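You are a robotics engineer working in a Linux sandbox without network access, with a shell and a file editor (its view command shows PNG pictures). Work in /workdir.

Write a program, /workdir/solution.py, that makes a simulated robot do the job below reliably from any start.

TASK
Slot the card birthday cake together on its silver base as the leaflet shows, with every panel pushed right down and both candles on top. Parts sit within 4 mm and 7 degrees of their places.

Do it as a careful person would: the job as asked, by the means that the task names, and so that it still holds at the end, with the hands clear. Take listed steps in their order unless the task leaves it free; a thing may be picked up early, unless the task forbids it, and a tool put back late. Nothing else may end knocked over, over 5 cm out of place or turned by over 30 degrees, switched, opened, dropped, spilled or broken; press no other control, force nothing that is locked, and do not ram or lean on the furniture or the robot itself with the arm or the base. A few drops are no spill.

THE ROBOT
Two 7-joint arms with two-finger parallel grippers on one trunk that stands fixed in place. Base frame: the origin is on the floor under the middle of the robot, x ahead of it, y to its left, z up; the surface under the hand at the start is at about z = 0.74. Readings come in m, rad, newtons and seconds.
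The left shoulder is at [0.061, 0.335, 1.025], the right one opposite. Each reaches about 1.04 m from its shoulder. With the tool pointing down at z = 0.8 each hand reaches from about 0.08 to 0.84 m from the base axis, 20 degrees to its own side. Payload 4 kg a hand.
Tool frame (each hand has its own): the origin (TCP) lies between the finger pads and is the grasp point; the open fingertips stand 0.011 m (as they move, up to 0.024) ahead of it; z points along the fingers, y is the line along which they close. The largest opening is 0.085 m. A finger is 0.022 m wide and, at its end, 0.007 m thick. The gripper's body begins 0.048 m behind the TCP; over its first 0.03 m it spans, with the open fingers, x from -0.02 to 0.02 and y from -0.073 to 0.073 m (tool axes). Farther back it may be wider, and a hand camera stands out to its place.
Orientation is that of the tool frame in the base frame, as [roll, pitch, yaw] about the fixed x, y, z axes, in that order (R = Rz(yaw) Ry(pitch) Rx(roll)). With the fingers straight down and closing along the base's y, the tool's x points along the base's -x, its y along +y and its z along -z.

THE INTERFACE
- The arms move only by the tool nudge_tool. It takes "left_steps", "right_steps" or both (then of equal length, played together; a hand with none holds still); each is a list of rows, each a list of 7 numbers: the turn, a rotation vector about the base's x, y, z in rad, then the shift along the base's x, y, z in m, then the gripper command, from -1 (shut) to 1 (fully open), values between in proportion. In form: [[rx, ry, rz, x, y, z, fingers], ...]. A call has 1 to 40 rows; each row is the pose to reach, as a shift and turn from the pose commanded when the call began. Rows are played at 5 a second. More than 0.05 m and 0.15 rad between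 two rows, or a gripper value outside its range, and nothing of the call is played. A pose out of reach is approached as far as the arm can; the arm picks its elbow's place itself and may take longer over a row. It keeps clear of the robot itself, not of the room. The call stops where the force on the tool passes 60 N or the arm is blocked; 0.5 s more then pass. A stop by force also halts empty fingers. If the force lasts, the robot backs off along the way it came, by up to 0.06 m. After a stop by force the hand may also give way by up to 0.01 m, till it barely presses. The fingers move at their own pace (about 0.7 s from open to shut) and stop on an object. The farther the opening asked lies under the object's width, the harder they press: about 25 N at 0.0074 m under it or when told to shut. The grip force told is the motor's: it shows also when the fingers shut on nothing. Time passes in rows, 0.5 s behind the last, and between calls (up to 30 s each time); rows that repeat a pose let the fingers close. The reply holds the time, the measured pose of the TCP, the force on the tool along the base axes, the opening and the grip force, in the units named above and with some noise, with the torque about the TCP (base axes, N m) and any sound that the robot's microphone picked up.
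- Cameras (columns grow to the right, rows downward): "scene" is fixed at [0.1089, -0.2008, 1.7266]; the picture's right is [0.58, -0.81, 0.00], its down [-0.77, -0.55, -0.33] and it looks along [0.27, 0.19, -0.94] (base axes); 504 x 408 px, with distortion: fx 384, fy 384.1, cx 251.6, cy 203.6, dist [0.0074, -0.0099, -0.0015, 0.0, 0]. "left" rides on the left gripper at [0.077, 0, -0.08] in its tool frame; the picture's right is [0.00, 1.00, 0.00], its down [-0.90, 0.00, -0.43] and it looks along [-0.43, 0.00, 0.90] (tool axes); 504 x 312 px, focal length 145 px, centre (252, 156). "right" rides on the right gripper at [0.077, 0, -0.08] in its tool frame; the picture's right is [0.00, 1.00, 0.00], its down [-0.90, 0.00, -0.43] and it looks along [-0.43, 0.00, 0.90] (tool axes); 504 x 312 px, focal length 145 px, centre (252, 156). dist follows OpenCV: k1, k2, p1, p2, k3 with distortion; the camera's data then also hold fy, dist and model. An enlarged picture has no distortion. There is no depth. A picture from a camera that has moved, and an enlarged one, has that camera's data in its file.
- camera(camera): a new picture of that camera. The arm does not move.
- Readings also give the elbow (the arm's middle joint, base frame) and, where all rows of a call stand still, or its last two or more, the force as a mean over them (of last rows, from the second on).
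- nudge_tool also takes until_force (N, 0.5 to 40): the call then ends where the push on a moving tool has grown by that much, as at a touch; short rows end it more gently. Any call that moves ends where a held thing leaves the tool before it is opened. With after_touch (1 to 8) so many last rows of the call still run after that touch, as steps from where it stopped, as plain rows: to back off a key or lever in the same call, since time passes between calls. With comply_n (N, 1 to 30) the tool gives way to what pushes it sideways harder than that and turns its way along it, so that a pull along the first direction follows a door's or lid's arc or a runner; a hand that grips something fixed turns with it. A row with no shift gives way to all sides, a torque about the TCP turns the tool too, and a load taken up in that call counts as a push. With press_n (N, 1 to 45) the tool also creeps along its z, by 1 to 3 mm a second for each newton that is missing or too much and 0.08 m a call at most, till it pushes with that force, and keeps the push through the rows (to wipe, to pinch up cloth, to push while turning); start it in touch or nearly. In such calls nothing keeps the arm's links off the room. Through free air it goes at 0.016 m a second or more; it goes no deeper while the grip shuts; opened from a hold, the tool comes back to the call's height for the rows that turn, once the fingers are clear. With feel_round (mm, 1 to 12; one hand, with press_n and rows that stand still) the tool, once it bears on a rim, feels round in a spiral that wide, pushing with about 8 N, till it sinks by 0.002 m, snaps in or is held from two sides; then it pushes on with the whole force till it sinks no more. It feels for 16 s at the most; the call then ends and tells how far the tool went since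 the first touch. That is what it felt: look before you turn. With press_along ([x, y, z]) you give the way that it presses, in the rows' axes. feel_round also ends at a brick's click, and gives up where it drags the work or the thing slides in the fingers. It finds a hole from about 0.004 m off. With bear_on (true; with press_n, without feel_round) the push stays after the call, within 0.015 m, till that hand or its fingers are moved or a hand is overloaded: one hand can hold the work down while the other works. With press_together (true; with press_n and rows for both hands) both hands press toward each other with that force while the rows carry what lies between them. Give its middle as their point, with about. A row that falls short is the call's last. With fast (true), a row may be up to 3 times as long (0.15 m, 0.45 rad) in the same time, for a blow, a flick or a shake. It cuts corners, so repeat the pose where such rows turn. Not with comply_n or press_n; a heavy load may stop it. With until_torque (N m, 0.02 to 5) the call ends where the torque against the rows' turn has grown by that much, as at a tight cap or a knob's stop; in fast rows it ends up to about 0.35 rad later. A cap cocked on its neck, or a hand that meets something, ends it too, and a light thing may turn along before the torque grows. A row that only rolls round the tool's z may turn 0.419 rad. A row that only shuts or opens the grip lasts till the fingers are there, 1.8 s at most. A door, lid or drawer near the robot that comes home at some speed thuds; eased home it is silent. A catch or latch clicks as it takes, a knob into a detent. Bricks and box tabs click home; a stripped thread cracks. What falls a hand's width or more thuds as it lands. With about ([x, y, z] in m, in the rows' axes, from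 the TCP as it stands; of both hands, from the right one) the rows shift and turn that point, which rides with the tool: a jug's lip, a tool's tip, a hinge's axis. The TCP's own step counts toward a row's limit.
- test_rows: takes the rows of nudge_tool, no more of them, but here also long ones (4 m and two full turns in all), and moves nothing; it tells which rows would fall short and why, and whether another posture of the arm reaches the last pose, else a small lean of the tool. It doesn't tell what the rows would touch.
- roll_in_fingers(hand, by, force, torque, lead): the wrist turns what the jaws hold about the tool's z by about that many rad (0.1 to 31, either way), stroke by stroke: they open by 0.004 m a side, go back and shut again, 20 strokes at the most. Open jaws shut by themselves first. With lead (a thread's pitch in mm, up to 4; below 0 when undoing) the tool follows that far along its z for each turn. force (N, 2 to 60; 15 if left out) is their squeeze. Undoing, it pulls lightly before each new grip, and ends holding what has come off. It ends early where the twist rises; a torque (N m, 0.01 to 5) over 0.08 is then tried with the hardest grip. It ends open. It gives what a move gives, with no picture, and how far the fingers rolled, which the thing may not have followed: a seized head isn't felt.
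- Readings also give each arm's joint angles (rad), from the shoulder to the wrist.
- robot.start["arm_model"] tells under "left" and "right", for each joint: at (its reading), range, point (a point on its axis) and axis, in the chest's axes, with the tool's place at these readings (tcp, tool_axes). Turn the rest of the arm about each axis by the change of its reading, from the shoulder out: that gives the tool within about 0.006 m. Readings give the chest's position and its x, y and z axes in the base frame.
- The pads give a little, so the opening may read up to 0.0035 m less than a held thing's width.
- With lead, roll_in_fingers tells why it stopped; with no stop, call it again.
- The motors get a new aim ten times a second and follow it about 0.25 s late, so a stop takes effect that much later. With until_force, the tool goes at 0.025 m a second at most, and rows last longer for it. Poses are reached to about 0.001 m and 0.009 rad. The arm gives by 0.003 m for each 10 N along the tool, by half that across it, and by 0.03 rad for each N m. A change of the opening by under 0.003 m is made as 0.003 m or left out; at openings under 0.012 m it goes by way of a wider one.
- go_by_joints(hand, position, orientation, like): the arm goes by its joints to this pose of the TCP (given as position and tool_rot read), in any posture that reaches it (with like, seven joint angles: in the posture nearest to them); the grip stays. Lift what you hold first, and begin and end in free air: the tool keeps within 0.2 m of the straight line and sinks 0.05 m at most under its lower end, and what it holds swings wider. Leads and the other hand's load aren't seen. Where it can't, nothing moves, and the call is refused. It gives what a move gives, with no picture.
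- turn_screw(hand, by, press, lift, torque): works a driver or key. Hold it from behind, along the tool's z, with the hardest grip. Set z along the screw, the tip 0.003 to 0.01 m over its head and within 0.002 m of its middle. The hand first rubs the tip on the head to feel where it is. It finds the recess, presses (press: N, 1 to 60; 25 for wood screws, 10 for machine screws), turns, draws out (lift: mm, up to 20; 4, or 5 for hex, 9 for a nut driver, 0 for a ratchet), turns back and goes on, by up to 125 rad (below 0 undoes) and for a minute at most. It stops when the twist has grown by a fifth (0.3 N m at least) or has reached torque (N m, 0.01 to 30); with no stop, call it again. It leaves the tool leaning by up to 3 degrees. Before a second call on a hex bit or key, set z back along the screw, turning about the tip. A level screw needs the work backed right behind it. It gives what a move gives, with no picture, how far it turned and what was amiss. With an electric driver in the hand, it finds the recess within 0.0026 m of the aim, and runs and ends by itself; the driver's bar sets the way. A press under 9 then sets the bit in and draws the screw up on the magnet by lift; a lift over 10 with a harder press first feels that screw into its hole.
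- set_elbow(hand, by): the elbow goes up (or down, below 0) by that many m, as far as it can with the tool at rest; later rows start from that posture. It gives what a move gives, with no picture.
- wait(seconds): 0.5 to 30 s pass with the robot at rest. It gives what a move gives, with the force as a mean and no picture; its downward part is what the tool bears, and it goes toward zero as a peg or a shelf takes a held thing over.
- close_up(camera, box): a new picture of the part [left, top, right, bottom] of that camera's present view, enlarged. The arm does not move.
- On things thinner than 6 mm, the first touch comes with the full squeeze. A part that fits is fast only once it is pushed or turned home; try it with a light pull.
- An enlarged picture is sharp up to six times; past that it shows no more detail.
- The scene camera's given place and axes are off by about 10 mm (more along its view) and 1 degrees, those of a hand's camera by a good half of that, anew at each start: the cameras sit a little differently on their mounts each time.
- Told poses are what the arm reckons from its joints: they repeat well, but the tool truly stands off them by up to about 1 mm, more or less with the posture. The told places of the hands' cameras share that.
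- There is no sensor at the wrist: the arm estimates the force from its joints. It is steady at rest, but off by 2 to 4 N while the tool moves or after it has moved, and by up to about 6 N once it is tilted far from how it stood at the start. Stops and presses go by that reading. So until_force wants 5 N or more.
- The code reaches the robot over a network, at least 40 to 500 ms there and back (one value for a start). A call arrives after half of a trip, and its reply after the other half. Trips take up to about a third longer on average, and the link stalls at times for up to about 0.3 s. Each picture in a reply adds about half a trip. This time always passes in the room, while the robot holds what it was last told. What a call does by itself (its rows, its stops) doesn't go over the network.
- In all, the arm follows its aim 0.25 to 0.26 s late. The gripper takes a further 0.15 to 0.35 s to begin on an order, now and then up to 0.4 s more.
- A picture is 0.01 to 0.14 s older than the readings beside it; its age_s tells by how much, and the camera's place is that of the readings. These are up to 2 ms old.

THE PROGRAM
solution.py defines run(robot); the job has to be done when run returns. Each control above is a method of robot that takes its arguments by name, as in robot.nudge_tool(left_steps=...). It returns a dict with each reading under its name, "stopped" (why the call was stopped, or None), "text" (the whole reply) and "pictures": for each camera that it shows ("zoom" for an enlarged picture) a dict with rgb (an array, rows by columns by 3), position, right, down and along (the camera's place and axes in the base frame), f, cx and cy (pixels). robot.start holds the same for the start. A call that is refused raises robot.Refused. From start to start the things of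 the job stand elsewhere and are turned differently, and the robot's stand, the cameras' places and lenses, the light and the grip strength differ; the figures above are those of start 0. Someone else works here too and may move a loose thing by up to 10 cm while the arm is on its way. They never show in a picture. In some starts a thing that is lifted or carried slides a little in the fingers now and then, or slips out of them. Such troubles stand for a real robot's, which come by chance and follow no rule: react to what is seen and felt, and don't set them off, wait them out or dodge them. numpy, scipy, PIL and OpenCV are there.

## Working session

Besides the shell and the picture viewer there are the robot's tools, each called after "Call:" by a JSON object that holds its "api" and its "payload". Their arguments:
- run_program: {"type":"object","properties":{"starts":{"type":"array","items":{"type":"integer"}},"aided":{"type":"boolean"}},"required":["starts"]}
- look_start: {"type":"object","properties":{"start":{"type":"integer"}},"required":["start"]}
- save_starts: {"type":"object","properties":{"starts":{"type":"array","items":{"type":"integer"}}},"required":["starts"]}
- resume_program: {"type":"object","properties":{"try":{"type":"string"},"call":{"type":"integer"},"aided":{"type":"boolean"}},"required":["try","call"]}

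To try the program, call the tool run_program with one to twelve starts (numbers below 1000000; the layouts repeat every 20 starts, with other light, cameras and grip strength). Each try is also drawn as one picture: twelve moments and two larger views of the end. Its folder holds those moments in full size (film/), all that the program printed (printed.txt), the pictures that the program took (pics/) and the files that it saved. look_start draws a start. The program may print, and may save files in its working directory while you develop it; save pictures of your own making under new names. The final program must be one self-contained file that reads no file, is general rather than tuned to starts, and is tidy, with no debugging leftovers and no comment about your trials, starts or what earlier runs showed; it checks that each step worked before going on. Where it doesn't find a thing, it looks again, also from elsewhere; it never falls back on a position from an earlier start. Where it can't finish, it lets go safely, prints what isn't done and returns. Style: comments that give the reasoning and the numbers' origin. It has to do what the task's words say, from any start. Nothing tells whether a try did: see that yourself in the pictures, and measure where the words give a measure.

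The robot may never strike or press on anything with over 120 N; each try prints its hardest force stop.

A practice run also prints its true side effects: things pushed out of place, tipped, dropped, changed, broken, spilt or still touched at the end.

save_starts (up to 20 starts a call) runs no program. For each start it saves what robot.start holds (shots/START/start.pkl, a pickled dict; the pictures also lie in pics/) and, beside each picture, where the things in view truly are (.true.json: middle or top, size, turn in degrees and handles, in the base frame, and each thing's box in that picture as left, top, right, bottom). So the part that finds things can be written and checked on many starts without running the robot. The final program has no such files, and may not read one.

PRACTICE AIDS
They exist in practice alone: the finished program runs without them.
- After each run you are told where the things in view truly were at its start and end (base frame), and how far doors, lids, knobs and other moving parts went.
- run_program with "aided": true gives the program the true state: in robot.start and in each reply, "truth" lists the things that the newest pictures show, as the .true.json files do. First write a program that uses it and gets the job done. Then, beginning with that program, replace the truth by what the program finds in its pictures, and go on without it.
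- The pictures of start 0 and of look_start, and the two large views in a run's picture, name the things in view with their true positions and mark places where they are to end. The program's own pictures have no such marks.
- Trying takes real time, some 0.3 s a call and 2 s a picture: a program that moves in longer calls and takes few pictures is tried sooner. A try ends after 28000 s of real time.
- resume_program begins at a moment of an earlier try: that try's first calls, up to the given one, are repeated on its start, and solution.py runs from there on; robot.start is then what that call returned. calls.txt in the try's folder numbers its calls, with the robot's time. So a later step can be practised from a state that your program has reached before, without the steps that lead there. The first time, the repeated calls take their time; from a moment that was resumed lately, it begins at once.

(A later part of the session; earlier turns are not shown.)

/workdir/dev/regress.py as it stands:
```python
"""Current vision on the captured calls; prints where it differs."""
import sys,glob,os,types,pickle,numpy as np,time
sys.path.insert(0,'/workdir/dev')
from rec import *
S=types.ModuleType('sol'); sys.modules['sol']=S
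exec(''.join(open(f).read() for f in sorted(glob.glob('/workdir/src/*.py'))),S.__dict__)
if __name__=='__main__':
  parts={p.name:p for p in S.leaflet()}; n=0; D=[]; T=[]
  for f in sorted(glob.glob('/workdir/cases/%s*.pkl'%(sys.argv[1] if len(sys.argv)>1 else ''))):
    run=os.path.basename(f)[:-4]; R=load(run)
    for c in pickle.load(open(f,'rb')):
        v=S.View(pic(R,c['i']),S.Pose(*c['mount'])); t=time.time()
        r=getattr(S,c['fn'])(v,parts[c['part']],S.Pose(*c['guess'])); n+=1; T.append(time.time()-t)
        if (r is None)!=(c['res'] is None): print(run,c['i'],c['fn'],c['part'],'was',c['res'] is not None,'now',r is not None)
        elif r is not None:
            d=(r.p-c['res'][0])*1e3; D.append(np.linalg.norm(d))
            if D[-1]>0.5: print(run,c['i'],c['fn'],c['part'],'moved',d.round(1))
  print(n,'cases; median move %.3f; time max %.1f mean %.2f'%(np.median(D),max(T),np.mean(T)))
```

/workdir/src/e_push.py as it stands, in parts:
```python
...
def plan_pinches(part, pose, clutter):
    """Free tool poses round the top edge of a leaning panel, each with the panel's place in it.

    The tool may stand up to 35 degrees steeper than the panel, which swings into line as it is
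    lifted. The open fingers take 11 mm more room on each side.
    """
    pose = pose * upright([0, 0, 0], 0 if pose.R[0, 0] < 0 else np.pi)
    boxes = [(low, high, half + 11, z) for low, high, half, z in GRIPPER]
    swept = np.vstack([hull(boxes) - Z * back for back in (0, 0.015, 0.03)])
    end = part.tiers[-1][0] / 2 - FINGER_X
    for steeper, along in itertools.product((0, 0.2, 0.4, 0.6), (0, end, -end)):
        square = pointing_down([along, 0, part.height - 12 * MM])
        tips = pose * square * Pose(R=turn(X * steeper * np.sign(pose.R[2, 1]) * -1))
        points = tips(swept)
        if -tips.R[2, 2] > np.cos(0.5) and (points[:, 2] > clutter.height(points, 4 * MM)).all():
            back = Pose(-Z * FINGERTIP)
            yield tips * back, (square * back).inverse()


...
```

```bash
cd /workdir && cat src/f_job.py
```

```text
# ----------------------------------------------------------------------------------- the job
# Heights count from the base's top. The tallest things are the panels (0.088) and, at the very
# end, the candles on them (0.127).

CARRY = 0.11              # a carried panel's lowest point
CARRY_CANDLE = 0.145
LOOK = 0.13               # the tool while it looks at a standing part
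TRAVEL = 0.2              # the empty tool
HOVER = 0.23              # the same when going by the joints, which may sink by 0.05
OVERVIEW = 0.3


class Aim:
    """How likely a slot is to lie so far off where it was seen, along the card and across it.

    The cameras are good to about 1 mm. Most of that error is the same from one part to the
    next, so what the taps tell is kept for the next part of the kind.
    """
    STEP = 0.1 * MM

    def __init__(self, play):
        self.play = np.array(play)
        self.offsets = grid([0, 0, 0], 4 * MM, self.STEP)
        self.chance = np.exp(-(length(self.offsets) / MM) ** 2 / 2)

    def best(self):
        catches = ndimage.gaussian_filter(self.chance, 0.6 * self.play / self.STEP, mode="constant")
        return self.offsets[np.unravel_index(catches.argmax(), catches.shape)]

    def note(self, offset, went_in):
        fits = 0.9 * np.exp(-length((self.offsets - offset)[..., :2] / self.play) ** 4) + 0.02
        self.chance *= fits if went_in else 1 - fits
        if went_in:
            self.chance = ndimage.gaussian_filter(self.chance, 0.5 * MM / self.STEP)


class Job:
    def __init__(self, robot):
        self.robot = robot
        self.hands = [Hand(robot, "left"), Hand(robot, "right")]    # the worker, the watcher
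        self.base = None
        self.board = None         # points all over its top
        self.stands = {}          # each part's pose in its holder
        self.parts = leaflet()
        self.todo = list(self.parts)
        self.aims = {(hand, colour): Aim(PLAY[colour]) for hand in self.hands for colour in PLAY}

    @property
    def worker(self):
        return self.hands[0]

    @property
    def watcher(self):
        return self.hands[1]

    def over_base(self, x, y, z):
        return self.base.p + [x, y, z]

    def do(self):
        self.find_base()
        self.calibrate(self.worker)
        self.go_aside(self.worker)
        self.calibrate(self.watcher)
        self.take_stock()
        while self.todo:
            self.add(self.todo[0])
            self.todo.pop(0)
        self.stand_up([part for part in self.parts if not part.tiers])

    # ---- the base and the cameras

    def find_base(self):
        """Look for the base from beside the table's middle, then from nearer and farther."""
        for x in (0.45, 0.35, 0.55):
            for hand in self.hands:
                hand.unwind([x, hand.side * 0.3, TABLE + 0.34])
            middle = [0.5, 0, TABLE + BOARD_THICKNESS + BASE_THICKNESS]
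            scene = View(self.robot.camera(camera="scene")["pictures"]["scene"])
            spots = [spot_base(view, middle, 0.35) for view in [scene] + [h.look() for h in self.hands]]
            place, score = max(spots, key=lambda spot: spot[1])
            if score > DISC_SCORE:
                self.base = upright(place)
                return
        raise Trouble("the base is nowhere to be seen")

    def respot_base(self, hand):
        """Find the base anew in a whole picture: it is loose, and may have been moved."""
        place, score = spot_base(hand.look(), self.base.p, 0.15)
        if score > DISC_SCORE:
            self.base = Pose(place, self.base.R)

    def calibrate(self, hand):
        """Find how the hand's camera really sits, and the base with it.

        Three views half a turn apart in all swing the camera round the tool's axis, which
        shows where that axis is. A fourth, slanted one from aside fixes the heights.
        """
        for _ in range(3):
            hand.move(pointing_down(self.over_base(0, 0, TRAVEL), hand.neutral))
            self.respot_base(hand)
            sightings = []
            for quarters in (1, 2, 3):
                hand.move(pointing_down(self.over_base(0, 0, 0.11), hand.side * quarters * QUARTER))
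                seen, edges = empty_base_edges(hand.look(self.base(BASE_BOX * 1.1)), self.base)
                self.base = seen.at_height(self.base.p[2])
                sightings.append(edges)
            self.watch(hand)
            sightings.append(empty_base_edges(hand.look(self.base(BASE_BOX * 1.1)), self.base)[1])
            mount, base, misfit = fit_mount(sightings, self.base)
            # A view has 210 edge points; those of a good fit lie within about 0.15 mm.
            if min(len(edges.points) for edges in sightings) > 80 and np.mean(abs(misfit) < 0.5) > 0.85:
                hand.mount, self.base = mount, base
                return
        raise Trouble(f"the {hand.name} camera's views of the base do not agree")

    def go_high(self, hand, p):
        """Go up, and over to there in a plain posture."""
        if hand.aim.p[2] < self.base.p[2] + HOVER - 0.01:
            hand.move(hand.rise_to(self.base.p[2] + HOVER))
        hand.unwind(p)

    def go_aside(self, hand, ahead=0.0, out=0.29):
        """Go high over the hand's half of the board, well clear of the other hand."""
        self.go_high(hand, self.over_base(ahead, hand.side * out, OVERVIEW))

    def watch(self, hand, swing=0.0):
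        """Stand beside the base, looking across it with the fingers out of the picture."""
        beside = pointing_down([0, hand.side * 0.21, 0.23], hand.inward, lean=0.7)
        post = upright(self.base.p, hand.side * swing) * beside
        if length(hand.aim.p - post.p) > 0.015:
            hand.move(hand.rise_to(self.base.p[2] + TRAVEL), post, opening=WIDE)

    def see_base(self, slots=()):
        """Measure the base with the worker's camera, which shares the errors of its arm."""
        hand = self.worker
        base = track_base(hand.look(self.base(BASE_BOX)), self.base, slots)
        if base is None:
            self.respot_base(hand)
            base = track_base(hand.look(self.base(BASE_BOX)), self.base, slots)
        if base is None:
            raise Trouble("the base is not in view")
        self.base = base

    def see_slots(self):
        """Measure the base's turn too: from over its middle, all the empty slots are in view."""
        hand = self.worker
        slots = np.array([part.place.p[0] for part in self.todo if part.colour == "pink"])
        if len(slots):
            over = pointing_down(self.over_base(0, 0, TRAVEL), self.seat(self.todo[0]).yaw)
            hand.move(hand.rise_to(over.p[2]), over)
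            self.see_base(slots)

    # ---- finding and taking a part

    def overview(self, hand, ahead=0.0):
        """A picture of the hand's half of the board."""
        self.go_aside(hand, ahead)
        return hand.look(self.base.p + corners([-0.22, -hand.side * 0.1, 0], [0.2, hand.side * 0.45, 0]))

    def take_stock(self):
        """Note the board and where the parts wait, to steer a fallen panel past them."""
        views = [self.overview(hand) for hand in self.hands[::-1]]
        places = grid(self.base.p - Z * BASE_THICKNESS, 0.48, 1.5 * MM)
        self.board = np.vstack([places[board_area(view, places)] for view in views])
        for part in self.parts:
            for guess in (guess for view in views for guess in survey(view, self.base, part)):
                if all(length((guess.p - other.p)[:2]) > 0.025 for other in self.stands.values()):
                    self.stands[part] = guess
                    break

    def find(self, part):
        """Where the part stands, or None; the hand on whose side that is becomes the worker."""
        emptied = [pose.p for other, pose in self.stands.items() if other not in self.todo]
        for ahead, swing in ((0, 0), (-0.06, 0.35), (0.04, -0.35)):
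            for _ in self.hands:
                hand = self.worker
                guesses = survey(self.overview(hand, ahead), self.base, part)
                # An empty holder looks much like a small panel, so those come last.
                guesses.sort(key=lambda guess: any(length(guess.p - p) < 0.025 for p in emptied))
                for guess in guesses:
                    if hand.side * (guess.p[1] - self.base.p[1]) > -0.12:
                        pose = self.look_closely(part, guess, swing)
                        if pose:
                            return pose
                self.hands.reverse()
        return None

    def look_closely(self, part, guess, swing):
        """Look at the part's face, about 35 degrees from above, from beyond it."""
        hand = self.worker
        yaw = nearest_yaw(guess.yaw + QUARTER, hand.neutral) + swing
        for lean in np.linspace(0.3, 0, 7):       # upright enough to be within reach
            spot = upright(guess.p, yaw)(-X * lean / 15)
            tool = pointing_down(spot, yaw, lean).at_height(self.base.p[2] + LOOK)
            if hand.reach(tool) < WRIST_FAR:
                break
        travel = self.base.p[2] + TRAVEL
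        hand.move(hand.rise_to(travel), tool.at_height(travel), tool, opening=WIDE)
        return match_standing(hand.look(guess(part.box(15 * MM))), part, guess)

    def grip_pose(self, part, pose):
        """The tool's pose to take the part that stands there."""
        hand = self.worker

        def tool(along, lean):
            tips = [along, 0, part.height - part.grip_depth]
            return pose * pointing_down(tips, lean=lean) * Pose(-Z * FINGERTIP)

        if hand.reach(tool(part.grip_along, 0)) > WRIST_NEAR:
            return tool(part.grip_along, 0)
        # Too near the shoulder: take it towards the end (45 mm out clears the crossing panel
        # at 30 mm) and lean the wrist away along the card.
        away = np.sign((pose.p - hand.shoulder) @ pose.R[:, 0])
        along = away * min(45 * MM, part.width / 2) if part.tiers else 0
        for lean in np.linspace(0, 0.35, 15):
            if hand.reach(tool(along, -away * lean)) > WRIST_NEAR:
                break
        return tool(along, -away * lean)

    def grip(self, part, pose):
        """Bring the open fingers down over the standing part, and shut them on its faces."""
        hand = self.worker
        if hand.push(self.grip_pose(part, pose)) < 3 * MM:
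            hand.set_fingers(SHUT)
            if CARD / 2 < hand.width < 2 * CARD:
                hand.note_hold(hand.pose.inverse() * pose)
                return
        self.let_go()
        raise Slipped("the fingers missed it")

    def take(self, part, pose):
        """Take the part that stands there, while the watcher stands by."""
        hand = self.worker
        self.watch(self.watcher)
        pose = upright(pose.p, nearest_yaw(pose.yaw, hand.side * (2.5 if part.tiers else 1.5) * QUARTER))
        tool = self.grip_pose(part, pose)
        over = tool.at_height(self.base.p[2] + LOOK)
        hand.move(hand.rise_to(over.p[2]), over, tool.shifted(Z * (part.grip_depth + 10 * MM)),
                  opening=APPROACH)
        self.grip(part, pose)
        for twin, stand in list(self.stands.items()):     # it may have taken the other of two
            if part in self.stands and twin.name == part.name and length(stand.p - pose.p) < 0.025:
                self.stands[twin], self.stands[part] = self.stands[part], stand

    def set_down(self, part):
        """Stand the held part on the board, with the fingers loosely round it; returns its pose."""
        hand = self.worker
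        spot = upright(self.over_base(-0.02, hand.side * 0.15, part.tab - BASE_THICKNESS), hand.neutral)
        self.carry(part, spot)
        hand.move(self.holding_at(spot.shifted(Z * 0.03)))
        hand.push(self.holding_at(spot.shifted(-Z * 4 * MM)))
        hand.held = None
        hand.play([hand.pose])
        hand.set_fingers(12 * MM)
        return spot

    def regrip(self, part):
        """Take a fresh, straight grip on the held part."""
        self.inspect(part)
        self.grip(part, self.set_down(part))
        self.see_slots()

    def retrieve(self, part, near, radius):
        """Pick the part up if it lies fallen within the radius; False if it is not seen there."""
        if not part.tiers:
            return False
        rescue = Rescue(self, part)
        pose = rescue.search(near, radius)
        if pose:
            rescue.pick_up(pose)
            self.regrip(part)
        return bool(pose)

    # ---- putting it in

    def holding_at(self, pose):
        """The tool's pose that brings the held part to this pose."""
        return pose * self.worker.held.inverse()

    def carry(self, part, pose):
        """Draw the held part straight up, gently at first, and bring it high over this pose."""
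        hand = self.worker
        z = self.base.p[2] + (CARRY + part.tab if part.tiers else CARRY_CANDLE)
        now = hand.aim * hand.held
        way = [now.shifted(Z * 8 * MM), now.at_height(z), pose.at_height(z)]
        hand.move(*map(self.holding_at, way))

    def inspect(self, part):
        """Show the part's face to the watcher over the base, to see how it lies in the fingers."""
        hand = self.worker
        self.carry(part, upright(self.base.p, hand.neutral))
        for swing in (0, 0.25):
            self.watch(self.watcher, swing)
            guess = hand.pose * hand.held
            pose = match_held(self.watcher.look(guess(part.box(20 * MM))), part, guess)
            if pose:
                hand.note_hold(hand.pose.inverse() * pose)
                return

    def seat(self, part):
        """The part's place on the base, turned the way round that suits the wrist."""
        place = self.base * part.place
        return upright(place.p, nearest_yaw(place.yaw, self.worker.side * 2.5 * QUARTER))

    def lower(self, part):
        """Tap with the held part till its slot takes it, and lower it; True if it is in.

        A tap asks for 4 mm more than the slot's mouth allows, which makes about 6 N. Heights
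        are good to about 1 mm, so a part that bears 2 mm early has slid in the fingers.
        """
        hand, aim = self.worker, self.aims[self.worker, part.colour]
        for _ in range(5):
            offset = aim.best()
            over, tap, end = (self.holding_at(self.seat(part) * Pose(offset + Z * height))
                              for height in (part.catch + 3 * MM, part.catch - 4 * MM, part.release))
            over_mouth = hand.push(over, over, tap) - 4 * MM
            if over_mouth > 2 * MM:
                return False
            aim.note(offset, went_in=over_mouth < -2 * MM)
            if over_mouth < -2 * MM:
                # A cream panel's last crossing lies 17 mm over its seat.
                return hand.push(end) + part.release < 14 * MM
        return False

    def put_in(self, part):
        """Bring the held part into its place; True if it went in."""
        for attempt in range(4):
            if attempt:
                self.inspect(part)
                self.see_slots()
            self.carry(part, self.seat(part))
            self.see_base()
            # However far it may have slid in the fingers, it hangs clear at this height.
            clear = part.catch + part.grip_depth + 3 * MM
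            self.worker.move(self.holding_at(self.seat(part).shifted(Z * clear)))
            self.see_base()
            if self.lower(part):
                return True
        return False

    def let_go(self):
        """Take any push off, open just enough, and draw the fingers straight up."""
        hand = self.worker
        hand.held = None
        hand.play([hand.pose])
        hand.set_fingers(max(RELEASE, hand.opening))
        hand.move(hand.aim.shifted(Z * 0.035), step=0.02)

    def press_down(self, part):
        """Push on the panel's top edge with the shut fingertips; True if that edge is home.

        Touch tells a height to 0.6 mm and the cameras that of the base to 0.9 mm.
        """
        hand = self.worker
        tips = pointing_down([part.grip_along, 0, part.height])
        tool = self.seat(part) * tips * Pose(-Z * FINGERTIP)
        over = tool.shifted(Z * 0.025)
        hand.move(over.at_height(max(over.p[2], hand.aim.p[2])), over, opening=SHUT)
        proud = hand.push(tool.shifted(-Z * 6 * MM)) - 6 * MM
        hand.move(over)
        return abs(proud) < 3 * MM

    def is_home(self, part):
        """Check the part just let go: a panel by pushing it down, a candle by sight."""
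        if part.tiers:
            return self.press_down(part)
        self.watch(self.worker)
        return self.see_candle(part) is not None

    def add(self, part):
        """Put one part on the cake, and check that it is there."""
        lost = None               # where it got away
        for _ in range(8):
            try:
                if self.worker.held:
                    self.regrip(part)
                elif lost is None or not self.retrieve(part, lost, 0.19):
                    # Over its place it may have dropped right in.
                    if lost is not None and abs(flat(lost - self.seat(part).p)) < 0.06 \
                            and self.is_home(part):
                        return
                    self.see_slots()
                    pose = self.find(part)
                    if pose:
                        self.take(part, pose)
                    elif not self.retrieve(part, self.base.p, 0.45):
                        raise Trouble(f"the {part.name} was not found")
                if self.put_in(part):
                    self.let_go()
                    if self.is_home(part):
                        return
                    lost = self.seat(part).p
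            except Slipped:
                lost = self.worker.pose.p
        raise Trouble(f"the {part.name} would not go into its place")

    # ---- the candles

    def see_candle(self, part):
        """The pose of the candle on the cake, or None.

        From its own side, its lowest 25 mm show against the tall cream panel.
        """
        seat = self.base * part.place
        hand = max(self.hands, key=lambda hand: hand.side * part.place.p[1])
        for swing in (0, 0.25):
            self.watch(hand, swing)
            pose = match_candle(hand.look(seat(part.box(15 * MM))), seat, 0, 25 * MM,
                                [5 * MM, 0, 4 * MM, 0, 0.2, 0])
            if pose and abs(pose.p[2] - seat.p[2]) < 3.5 * MM:
                return pose
        return None

    def stand_up(self, candles):
        """See that the candles stand upright, and right those that lean.

        A candle balances on the pink panel's edge within 3 degrees, or tips over to 9.
        """
        shifts = np.zeros(len(candles))
        for _ in range(8):
            poses = [self.see_candle(part) for part in candles]
            if not all(poses):
                raise Trouble("a candle is not in its place")
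            leans = np.array([pose.R[:, 2] @ self.base.R[:, 0] for pose in poses])
            worst = abs(leans).argmax()
            if abs(leans[worst]) < np.radians(4.5):
                return
            self.cage(candles[worst], shifts[worst])
            self.watch(self.worker)
            shifts[worst] -= np.sign(leans[worst]) * MM
        raise Trouble("a candle leans")

    def cage(self, part, shift):
        """Bring the fingers up to both edges of a candle, 1.5 mm short of squeezing it."""
        hand = self.worker
        tips = (self.base * part.place)([shift, 0, CANDLE_BODY - 8 * MM])
        tool = pointing_down(tips + Z * FINGERTIP, self.base.yaw + hand.inward)
        hand.move(tool.at_height(self.base.p[2] + TRAVEL), tool.shifted(Z * 0.03), opening=40 * MM)
        if hand.push(tool) < 3 * MM:
            hand.set_fingers(CANDLE_WIDTH + 1.5 * MM)
            hand.set_fingers(30 * MM)
        self.let_go()

    def finish(self):
        """Take both hands clear. What one still holds is first set down, on a free spot."""
        for hand in self.hands:
            with suppress(Trouble, self.robot.Refused):
                self.go_aside(hand)


class Rescue:
    """Gets a fallen panel back into the fingers.

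    A flat card cannot be pinched off the board. So it is pushed to the board's edge till its top
    overhangs, and there a finger goes under it.
    """
    LEAN = np.radians(55)         # of the scooping tool; any more, and its body meets the table
    GAP = 13 * MM                 # lets the upper finger pass over the card

    def __init__(self, job, part):
        self.job, self.part, self.hand = job, part, None
        self.clutter = self.chart()

    def chart(self):
        """The map of the board, the base, the holders and the other parts."""
        job = self.job
        disc = grid(job.base.p, BASE_RADIUS, MM)
        things = [disc[length(disc - job.base.p) < BASE_RADIUS]]
        for other, stand in job.stands.items():
            things.append(stand(other.holder()))
            if other is not self.part:
                things.append((stand if other in job.todo else job.seat(other))(other.outline()))
        return Clutter(job.board, things)

    def use(self, hand):
        """Make this hand the worker. It may need the other's side, so the other goes far out."""
        job = self.job
        if hand is not self.hand:
            job.hands.sort(key=lambda other: other is not hand)
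            job.go_aside(job.watcher, 0.56 - job.base.p[0], 0.4)
            self.hand = hand

    def reaching(self, *tools):
        """The hand that reaches all these poses, the nearer one if both do, or None."""
        for hand in sorted(self.job.hands, key=lambda hand: hand.reach(tools[0])):
            if all(WRIST_NEAR < hand.reach(tool) < WRIST_FAR for tool in tools):
                return hand
        return None

    def middle(self, pose):
        return pose(self.part.outline()).mean(axis=0)

    def look(self, spot):
        """The panel's pose if it lies within about 0.04 m of this spot, or None."""
        box = np.r_[spot[:2], self.clutter.board] + corners([-0.11, -0.11, 0], [0.11, 0.11, 0])
        return match_fallen(self.hand.look(box), self.part, self.clutter)

    def look_from_above(self, spot):
        self.use(max(self.job.hands, key=lambda hand: hand.side * spot[1]))
        over = pointing_down(spot, self.hand.neutral) * Pose(-self.hand.camera.p)
        try:
            self.job.go_high(self.hand, over.at_height(self.job.base.p[2] + HOVER).p)
        except self.job.robot.Refused:            # too near the trunk
            return None
        return self.look(spot)

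    def search(self, near, radius):
        """The fallen panel's pose, or None. The steps let one picture or another show all of it."""
        spots = near + grid([0, 0, 0], radius, 0.06).reshape(-1, 3) * [1, 1.5, 1]
        spots = spots[(length(spots - near) < radius) & (self.clutter.height(spots, 0.02) >= self.clutter.board)]
        for spot in sorted(spots, key=lambda spot: length(spot - near)):
            pose = self.look_from_above(spot)
            if pose and abs(flat(self.middle(pose) - spot)) > 0.03:
                # Seen aslant, a single row of dots does not tell standing from leaning.
                sure = len(self.part.tiers) > 1
                pose = self.look_from_above(self.middle(pose)) or (pose if sure else None)
            if pose:
                return pose if pose.R[2, 2] < np.cos(0.1) else None
        return None

    def pick_up(self, pose):
        """Take the panel where it leans, or push it to its berth, looking after each push."""
        job = self.job
        berth = Berth(job.board, job.base, 1 if self.middle(pose)[1] > job.base.p[1] else -1)
        duds = []                 # where the fingers came down since the panel last moved
        for _ in range(30):
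            spot, grip = self.middle(pose), berth.grip(self.part, pose)
            pinches = [pinch for pinch in plan_pinches(self.part, pose, self.clutter)
                       if self.reaching(pinch[0])]
            if not duds and (pinches or grip is not None):
                if self.pinch(*pinches[0]) if pinches else self.scoop(berth, pose, grip):
                    return
                seen, tried = None, spot
            else:
                pushes = [push for push in plan_pushes(self.part, pose, self.clutter, berth)
                          if self.reaching(push.start, push.end)]
                if not pushes:
                    break
                push = min(pushes, key=lambda push: (
                    sum(length(push.start.p - dud) < 0.015 for dud in duds), push.cost))
                self.shove(push)
                spot, tried = push.goal, push.start.p
                seen = self.look(spot) if len(self.part.tiers) > 1 else None
            before, pose = pose, seen or self.search(spot, 0.19)
            if pose is None:
                raise Slipped("it is out of sight")
            moved = length(pose(self.part.outline()) - before(self.part.outline())).mean()
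            duds = [] if moved > 4 * MM else duds + [tried]
        raise Trouble(f"the fallen {self.part.name} could not be picked up")

    def lift(self, held, *way):
        """Shut the fingers and lift the panel, gently while it swings in; True if they hold it."""
        hand = self.hand
        hand.set_fingers(SHUT)
        hand.note_hold(held if held.R[1, 1] > 0 else held * upright([0, 0, 0], np.pi))
        with suppress(Slipped):
            hand.move(hand.aim.shifted(Z * 0.1), step=5 * MM)
            hand.move(*way)
            return True
        hand.move(hand.rise_to(self.clutter.board + 0.1), *way)
        return False

    def pinch(self, tool, held):
        """Bring the open fingers round the top edge of a leaning panel, and take it."""
        self.use(self.reaching(tool))
        hand, near = self.hand, tool * Pose(-Z * 0.03)
        high = pointing_down(near.p, tool.yaw + np.pi).at_height(self.job.base.p[2] + HOVER)
        self.job.go_aside(hand)
        hand.move(high, near.at_height(self.job.base.p[2] + LOOK), opening=APPROACH)
        hand.push(near, tool)
        if length(hand.pose.p - tool.p) < 4 * MM:
            return self.lift(held, high)
        hand.move(hand.aim * Pose(-Z * 0.02), hand.rise_to(high.p[2]), high)
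        return False

    def shove(self, push):
        """Come down behind the panel and push; to meet a flat one, skim the floor as it is felt."""
        job = self.job
        self.use(self.reaching(push.start, push.end))
        hand, z = self.hand, push.start.p[2] + MM
        job.go_aside(hand)
        hand.move(*(push.start.at_height(job.base.p[2] + up) for up in (HOVER, LOOK)), opening=SHUT)
        feel = 4 * MM if push.on_floor else 0
        over = hand.push(push.start.shifted(-Z * feel))
        if over < feel + 3 * MM:                  # else it came down on something
            if push.on_floor and over > MM:
                z = hand.pose.p[2] + CARD / 2
            hand.push(push.start.at_height(z), push.start.at_height(z), push.end.at_height(z))
        back = push.start.p - push.end.p
        off = hand.aim.shifted(back / length(back) * 3 * MM + Z * MM)
        hand.move(off, off.shifted(Z * 0.02), off.at_height(job.base.p[2] + HOVER))
        with suppress(Trouble):                   # the panel may have pushed the base along
            job.see_base()
        self.clutter = self.chart()

    def scoop(self, berth, pose, grip):
        """Slide the lower finger along the table, under the top edge; shut, and lift.

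        The hand of that side reaches round from the middle, with its camera towards the robot.
        It leans in full only low down; higher up, the wrist would bend past its stop.
        """
        job = self.job
        self.use(max(job.hands, key=lambda hand: hand.side * berth.side))
        hand, side, board = self.hand, berth.side, self.clutter.board

        def tool(ahead, z, lean=self.LEAN, gap=self.GAP):
            """The pose that has the lower fingertip so far past the top edge, at that height."""
            tip = [grip[0], grip[1] + side * ahead, z]
            R = turn(-Z * side * berth.OUTWARD) @ turn(X * side * lean) @ pointing_down(tip).R
            return Pose(tip, R) * Pose([0, side * gap / 2, -FINGERTIP])

        way = [pointing_down(job.over_base(-0.1, side * 0.15, HOVER), side * QUARTER),
               tool(0, board + 0.18, lean=0.35), tool(0, board + 0.08)]
        job.go_aside(hand)
        hand.move(*way, tool(-0.01, board + 0.02), opening=self.GAP)
        # With its back on the table, the fingertip is 6 mm under the board's top.
        z = board - 0.02 + hand.push(tool(-0.01, board - 0.02)) + MM
        if z > board - 2 * MM:
            hand.move(*way[::-1])
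            return False
        hand.push(tool(-0.01, z), tool(0.01, z))
        # Lifted, the card swings into the pads' plane, held by its top 6 mm.
        return self.lift(tool(6 * MM, grip[2], QUARTER, 0).inverse() * pose, *way[1::-1])


def run(robot):
    job = Job(robot)
    try:
        job.do()
        print("The cake is built.")
    except (Trouble, robot.Refused) as trouble:
        print(f"Stopped: {trouble}.")
        print("Not done: " + ", ".join(part.name for part in job.todo))
    job.finish()
```

```bash
cd /workdir && cat build.sh && cat dev/wrap.py dev/drop.py dev/x4.py dev/rs.sh && cat dev/t17.py && ls dev runs | head -120
```

```text
#!/bin/bash
# build.sh [dev]
cd /workdir
if [ "$1" = dev ]; then cat src/*.py dev/wrap.py > solution.py; else cat src/*.py > solution.py; fi
python -c "import ast;ast.parse(open('solution.py').read())" && wc -l solution.py


# ======== dev wrapper ========
import pickle as _pk, traceback as _tb, time as _time, functools as _ft
_LOG=open('log.txt','w'); _REC=[]; _ST={'truth':[], 'clock':0,'last':None}
def _log(*a):
    print('%6.1f'%_ST['clock'],*a,file=_LOG,flush=True)
def _pack(o):
    o=dict(o)
    if o.get('pictures'):
        o['pictures']={k:{**p,'rgb':cv2.imencode('.png',p['rgb'])[1].tobytes()} for k,p in o['pictures'].items()}
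    return o
class _Rec:
    def __init__(s,r):
        s._r=r; s.start=r.start; s.Refused=r.Refused; _REC.append(('start',{},_pack(r.start))); _ST['truth']=r.start.get('truth',[])
    def __getattr__(s,n):
        def f(**kw):
            try: o=getattr(s._r,n)(**kw)
            except s.Refused as e:
                _REC.append((n,kw,str(e))); _log('REFUSED',n,e); raise
            _REC.append((n,kw,_pack(o)))
            if 'truth' in o: _ST['truth']=o['truth']
            if 'clock' in o: _ST['clock']=o['clock']
            if 'left_position' in o: _ST['last']=o
            if o.get('stopped') and 'until_force' not in kw: _log('STOP #%d'%(len(_REC)-1),o['stopped'])
            for l in o['text'].split('\n'):
                if 'out of reach' in l or 'sound' in l.lower() or 'thud' in l: _log('TEXT #%d'%(len(_REC)-1),l[:200])
            return o
        return f
def _r(v,k=1): return np.round(np.array(v)*1e3,k).tolist()
def _terr(name,c):
    T=[t for t in _ST['truth'] if name in t['name']]
    if not T: return ''
    t=min(T,key=lambda t:length(t['centre']-c)); return 'err %s tyaw %s ttilt %s'%(_r(c-t['centre']),t['yaw'],t['tilt'])
def _after(owner,name,say):
    f=owner[name] if isinstance(owner,dict) else getattr(owner,name)
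    @_ft.wraps(f)
    def g(*a,**k):
        t=_time.process_time(); r=f(*a,**k)
        try: _log('#%d'%(len(_REC)-1),name,say(r,*a,**k),'(%.1fs)'%(_time.process_time()-t) if _time.process_time()-t>1 else '')
        except Exception as e: _log(name,'logfail',repr(e))
        return r
    if isinstance(owner,dict): owner[name]=g
    else: setattr(owner,name,g)
def _mid(part,pose): return pose(Z*(part.height-part.tab)/2)
_G=globals()
_after(_G,'fit_mount',lambda r,s,b:'mount %s base %s yaw %.4f good %.2f n %s %s'%(_r(r[0].p),_r(r[1].p),r[1].yaw,np.mean(abs(r[2])<.5),[len(e.points) for e in s],_terr('slotted',r[1].p-Z*.006)))
_after(_G,'track_base',lambda r,v,b,s:r and 'moved %s yaw %.2f %s'%(_r((r.p-b.p)[:2],2),np.degrees(r.yaw),_terr('slotted',r.p-Z*.006)))
_after(_G,'survey',lambda r,v,b,p:'%s %s'%(p.name,[(_r(q.p[:2]-b.p[:2],0),round(np.degrees(q.yaw))) for q in r]))
_after(_G,'match_standing',lambda r,v,p,g:r and 'from guess %s yaw %.1f %s'%(_r(r.p-g.p),np.degrees(r.yaw),_terr(p.name[:9],_mid(p,r))))
_after(_G,'match_held',lambda r,v,p,g:r and 'from guess %s tilt %.1f %s'%(_r(_mid(p,r)-_mid(p,g)),np.degrees(turn_between(g.R,r.R)@g.R[:,1]),_terr(p.name[:9],_mid(p,r))))
_after(Aim,'note',lambda r,a,o,went_in:'%s %s'%(_r(o[:2]),went_in))
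_after(Job,'see_candle',lambda r,j,p:r and 'at %s lean %.1f %s'%(_r(r.p-(j.base*p.place).p),np.degrees(r.R[0,2]),_terr('candle',_mid(p,r))))
_after(Hand,'push',lambda r,h,*t,**k:'short %.1f lat %s F %s %s'%(r*1e3,_r((t[-1].inverse()*h.pose).p[:2],2),_ST['last'][h.name+'_ft_force'],'stop' if _REC[-1][2]['stopped'] else ''))
def _fal(r,v,p,c):
    if not r: return None
    return 'at %s up %.0f tilt %.0f score %.2f %s'%(_r(r(p.outline()).mean(0),0),np.degrees(np.angle(flat(r.R[:,2]))),np.degrees(np.arccos(r.R[2,2])),match_fallen.score,_terr(p.name[:9],_mid(p,r)))
_after(_G,'match_fallen',_fal)
_after(Rescue,'shove',lambda r,s,p:'%s %s -> %s floor %s goal %s cost %.0f'%(s.hand.name,_r(p.start.p-Z*FINGERTIP,0),_r(p.end.p[:2],0),p.on_floor,_r(p.goal[:2],0),p.cost*1e3))
for _n in ('scoop','pinch'): _after(Rescue,_n,lambda r,s,*a:'%s %s width %.1f'%(r,s.hand.name,s.hand.width*1e3))
for _n in ('lower','press_down','add','take','regrip','retrieve','cage'):
    if hasattr(Job,_n): _after(Job,_n,lambda r,j,*a,**k:'%s %s'%(getattr(a[0],'name',''),_r(r) if isinstance(r,float) else r))
_after(Hand,'unwind',lambda r,h,p:'%s off %s q %s'%(h.name,_r(h.pose.p-p),_ST['last'][h.name+'_joint angles']))
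_init=Trouble.__init__
def _tinit(s,*a): _log('TROUBLE #%d'%(len(_REC)-1),*a); _init(s,*a)
Trouble.__init__=_tinit
_run=run
def run(robot):
    try: _run(_Rec(robot))
    finally:
        _pk.dump(_REC,open('rec.pkl','wb')); _LOG.flush()

# ======== dev: forced drops ========
_DROP={'n':0,'rng':None}
_play=Hand.play
def _dplay(self,poses,**o):
    if _DROP['n'] and self.held and not o and len(poses)>6:
        _DROP['n']-=1
        k=int(_DROP['rng'].integers(1,len(poses)-2)) if _DROP.get('k') is None else _DROP['k']
        chunk=poses[:k+3]
        rows=[[*turn_between(self.aim.R,p.R),*(p.p-self.aim.p),-1 if i<k else 2*.010/WIDE-1] for i,p in enumerate(chunk)]
        self.read(self.robot.nudge_tool(**{self.name+'_steps':np.array(rows).tolist()})); self.aim=chunk[-1]
        _log('FORCED DROP #%d row %d of %d at'%(len(_REC)-1,k,len(poses)),_r(self.pose.p,0))
        self.held=None; self.set_fingers(SHUT)
        raise Slipped('forced')
    return _play(self,poses,**o)
Hand.play=_dplay
def _seed(robot):
    _DROP['rng']=np.random.default_rng(int(np.asarray(robot.start['pictures']['scene']['rgb']).sum())%100000)
# forced drops in a whole job: each listed part is dropped once on its first carry
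_take=Job.take
def _dtake(job,part,pose):
    _take(job,part,pose)
    k=job.parts.index(part)
    if k in _DROP['which']: _DROP['which'].remove(k); _DROP['n']=1
Job.take=_dtake
_run2=run
def run(robot):
    _seed(robot); rng=_DROP['rng']
    _DROP['which']=[int(rng.integers(0,3)),int(rng.integers(3,5)),int(rng.integers(5,10))]
    _log('drops',_DROP['which'])
    _run2(robot)
#!/bin/bash
# rescue log of a run
awk '/FORCED|slipped out/{f=1} /^ *[0-9.]+ #[0-9]+ add /{if(f)print; f=0} f' /workdir/runs/$1/log.txt | grep -vE "unwind|track_base|note " | awk '/ push short/{s=s" ["$5" "($NF=="stop"?"STOP":"")"]"; next} {print $0 s; s=""}' | sed 's/\.0,/,/g; s/\.0\]/]/g' | cut -c1-190
# offline closed loop with a noisy model
import sys; sys.path.insert(0,'/workdir/dev')
from t12 import *
class H:
    def __init__(s,side): s.side=side; s.neutral=side*np.pi; s.shoulder=S.SHOULDER*[1,side,1]
    reach=S.Hand.reach
def sim(p,pose,push,cl,rng):
    rim=pose(p.outline()); P=S.flat(rim); c=P.mean(); a,b=S.flat(push.start.p),S.flat(push.end.p); way=(b-a)/abs(b-a)
    a+=rng.normal(0,.0015)+1j*rng.normal(0,.0015); rho=np.mean(abs(P-c)**2)*rng.uniform(.6,1.5); tot=0; c0=c; ring=P-c
    for u in np.arange(0,abs(b-a),.001):
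        q=(c+ring*np.exp(1j*tot)-a)/way-u; d=np.where(abs(q.imag)<.007,.011-q.real,0); k=d.argmax(); d=min(max(d[k],0),.002)
        r=ring[k]*np.exp(1j*tot)/way; w=-r.imag*d/(rho+abs(r)**2); c+=way*(d-1j*w*r); tot+=w
    tot+=rng.normal(0,.03)
    R=S.turn(S.Z*tot); m=rim.mean(0); new=S.Pose(np.array([c.real,c.imag,m[2]])-R@m,R)*pose
    rim=new(p.outline())
    if cl.height(rim).max()<cl.board+.002:
        up=S.flat(new.R[:,2]); up=np.array([up.real,up.imag,0])/abs(up); Rn=np.c_[np.cross(S.Z,up),S.Z,up]
        new=S.Pose(np.array([c.real,c.imag,cl.board+.002])-Rn@p.outline().mean(0),Rn)
    return new
ims=[]; rng=np.random.default_rng(int(sys.argv[1]) if len(sys.argv)>1 else 0)
for d in sorted(glob.glob('/workdir/runs/032_start*')):
    run=os.path.basename(d); R=load(run)
    for c in pickle.load(open(d+'/fell.pkl','rb')):
        cl=true_clutter(R,c); p=parts[c['part']]; pose=S.match_fallen(S.View(pic(R,c['idx'][1]),S.Pose(*c['mount'])),p,cl)
        if not pose: continue
        base=S.upright(c['base']); side=1 if pose.p[1]>base.p[1] else -1; berth=S.Berth(cl.points,base,side)
        im=cv2.cvtColor(np.clip((cl.heights-.73)*4000,0,255).astype(np.uint8),cv2.COLOR_GRAY2BGR); im=cv2.resize(im,None,fx=2,fy=2)
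        px=lambda z:np.c_[((z-cl.corner)/.001).imag,((z-cl.corner)/.001).real].astype(np.int32)
        res='too many'; t=time.time()
        for n in range(30):
            cv2.polylines(im,[px(S.flat(pose(p.outline())))],True,(0,0,255) if n==0 else (255-n*15%255,200,n*25%255))
            if berth.grip(p,pose) is not None: res='ok'; break
            if n==0: print('   tilt %.0f pinches'%np.degrees(np.arccos(pose.R[2,2])),[round(np.degrees(np.arccos(-t.R[2,2]))) for t,_ in S.plan_pinches(p,pose,cl)])
            hand=min([H(1),H(-1)],key=lambda h:abs(h.reach(S.pointing_down(pose(S.Z*.02)))-.48))
            P=[q for q in S.plan_pushes(p,pose,cl,berth) if any(all(S.WRIST_NEAR<h.reach(t)<S.WRIST_FAR for t in (q.start,q.end)) for h in (H(1),H(-1)))]
            if not P: res='stuck'; break
            push=min(P,key=lambda q:q.cost+rng.normal(0,.001))
            cv2.arrowedLine(im,*[tuple(px(np.array([S.flat(q.p)]))[0].tolist()) for q in (push.start,push.end)],(0,255,255))
            pose=sim(p,pose,push,cl,rng)
        print(run,p.name,res,n,'%.1fs'%((time.time()-t)/max(n,1)))
        ims.append((im[400:800,560:1010] if side>0 else im[400:800,190:640])[::-1,::-1])
while len(ims)%4: ims.append(ims[0]*0)
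cv2.imwrite('/workdir/view/a.png',np.vstack([np.hstack(ims[k:k+4]) for k in range(0,len(ims),4)]))
dev:
capture.py
drop.py
e1.py
e10.py
e11.py
e12.py
e13.py
e14.py
e15.py
e16.py
e17.py
e18.py
e19.py
e2.py
e3.py
e4.py
e5.py
e6.py
e7.py
e8.py
e9.py
k2.py
k3.py
k4.py
k5.py
kin.py
lib0.py
rec.py
rect.py
rect2.py
rect3.py
regress.py
replay.py
rs.sh
sheet.py
summ.py
t1.py
t10.py
t11.py
t12.py
t13.py
t14.py
t15.py
t16.py
t17.py
t18.py
t19.py
t2.py
t3.py
t4.py
t5.py
t6.py
t7.py
t8.py
t9.py
wrap.py
x0.py
x1.py
x2.py
x3.py
x4.py
x5.py
x6.py

runs:
002_start1
003_start1
004_start1
005_start1
006_start1
007_start1
008_start1
009_start1
010_start0
010_start2
010_start3
010_start4
010_start5
010_start6
011_start5
012_start11
012_start12
012_start5
012_start7
013_start12
013_start5
013_start7
014_start11
014_start2
014_start24
014_start25
014_start27
014_start28
014_start30
014_start34
015_start11
015_start2
015_start24
015_start30
016_start11
016_start2
016_start24
016_start28
016_start30
016_start41
016_start42
016_start43
017_start41
018_start41
019_start1
020_start1
021_start1
022_start1
023_start1
024_start1
025_start1
026_start43
027_start27
027_start28
```

```bash
cd /workdir && sed -i 's/np.sign(pose.R\[2, 1\]) \* -1))/np.sign(pose.R[2, 1])))/' src/e_push.py && ./build.sh && cat dev/t12.py && time python dev/t17.py
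```

```text
1613 solution.py
import sys; sys.path.insert(0,'/workdir/dev')
from regress import *
import cv2
parts={p.name:p for p in S.leaflet()}; ims=[]
def true_clutter(R,c):
    T=R[0][2]['truth']; B=np.array(c['base']); z=B[2]-.012
    G=S.grid([B[0],B[1],z],.48,.002).reshape(-1,3); d=G-B
    board=G[(d[:,0]>-.185)&(d[:,0]<.135)&(abs(d[:,1])<.4)]
    things=[G[S.length(d[:,:2])<.085]+[0,0,.012]]
    mine=[t for t in T if t['name'].startswith(c['part'][:9])]; mine=max(mine,key=lambda t:t['centre'][0])
    for t in T:
        p=[p for p in S.leaflet() if t['name'].startswith(p.name[:9]) or p.name in t['name']]
        if not p: continue
        p=p[0]; pose=S.upright([*t['centre'][:2],z+p.tab],np.pi/2); hw=.04 if p.tiers else .014
        H=S.grid([0,0,.012-p.tab],.04,.001).reshape(-1,3); things.append(pose(H[(abs(H[:,0])<=hw)&(abs(H[:,1])<=.011)]))
        if t is not mine: things.append(pose(p.outline()))
    cl=S.Clutter(board,things); cl.points=board; return cl
if __name__=='__main__':
 for d in sorted(glob.glob('/workdir/runs/%s_start*'%sys.argv[1])):
    run=os.path.basename(d); R=load(run)
    for c in pickle.load(open(d+'/fell.pkl','rb')):
        p=parts[c['part']]; t=c['t']; row=[]
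        for i in c['idx']:
            v=S.View(pic(R,i),S.Pose(*c['mount'])); t0=time.time()
            cl=true_clutter(R,c); r=S.match_fallen(v,p,cl); im=bgr(R,i)
            s='None'
            if r:
                for u in v.project(r(p.outline())): cv2.circle(im,tuple(np.round(u).astype(int)),1,(0,255,0),-1)
                s='err %s tilt %.0f (%s) icing %.2f score %.2f'%(np.round((r(S.Z*(p.height-p.tab)/2)-t['centre'])*1e3,1),np.degrees(np.arccos(r.R[2,2])),t['tilt'],S.match_print(v,p,[r])[0],S.match_fallen.score)
            print(run,p.name,i,s,'%.1fs'%(time.time()-t0)); row.append(im)
        ims.append(np.hstack(row))
 for k in range(0,len(ims),4): cv2.imwrite('/workdir/view/f%d.png'%(k//4),np.vstack(ims[k:k+4]))
   tilt 90 pinches []
032_start0 medium cream panel ok 5 0.7s
   tilt 86 pinches []
032_start1 low pink panel ok 3 0.6s
   tilt 90 pinches []
032_start1 medium cream panel ok 3 0.8s
   tilt 106 pinches []
032_start2 tall cream panel ok 12 0.9s
   tilt 72 pinches []
032_start3 medium pink panel ok 3 0.7s
   tilt 48 pinches [14]
032_start3 tall cream panel ok 11 0.8s
   tilt 90 pinches []
032_start4 tall pink panel ok 13 0.8s
   tilt 88 pinches []
032_start4 low cream panel ok 2 0.6s
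   tilt 82 pinches []
032_start5 low pink panel ok 3 0.4s
   tilt 90 pinches []
032_start5 medium cream panel too many 29 0.7s
   tilt 54 pinches []
032_start6 medium pink panel ok 18 0.6s
   tilt 62 pinches []
032_start6 low cream panel ok 2 0.4s
   tilt 60 pinches []
032_start7 low cream panel ok 2 0.4s
real	1m22.112s
user	1m17.364s
sys	0m4.938s
```

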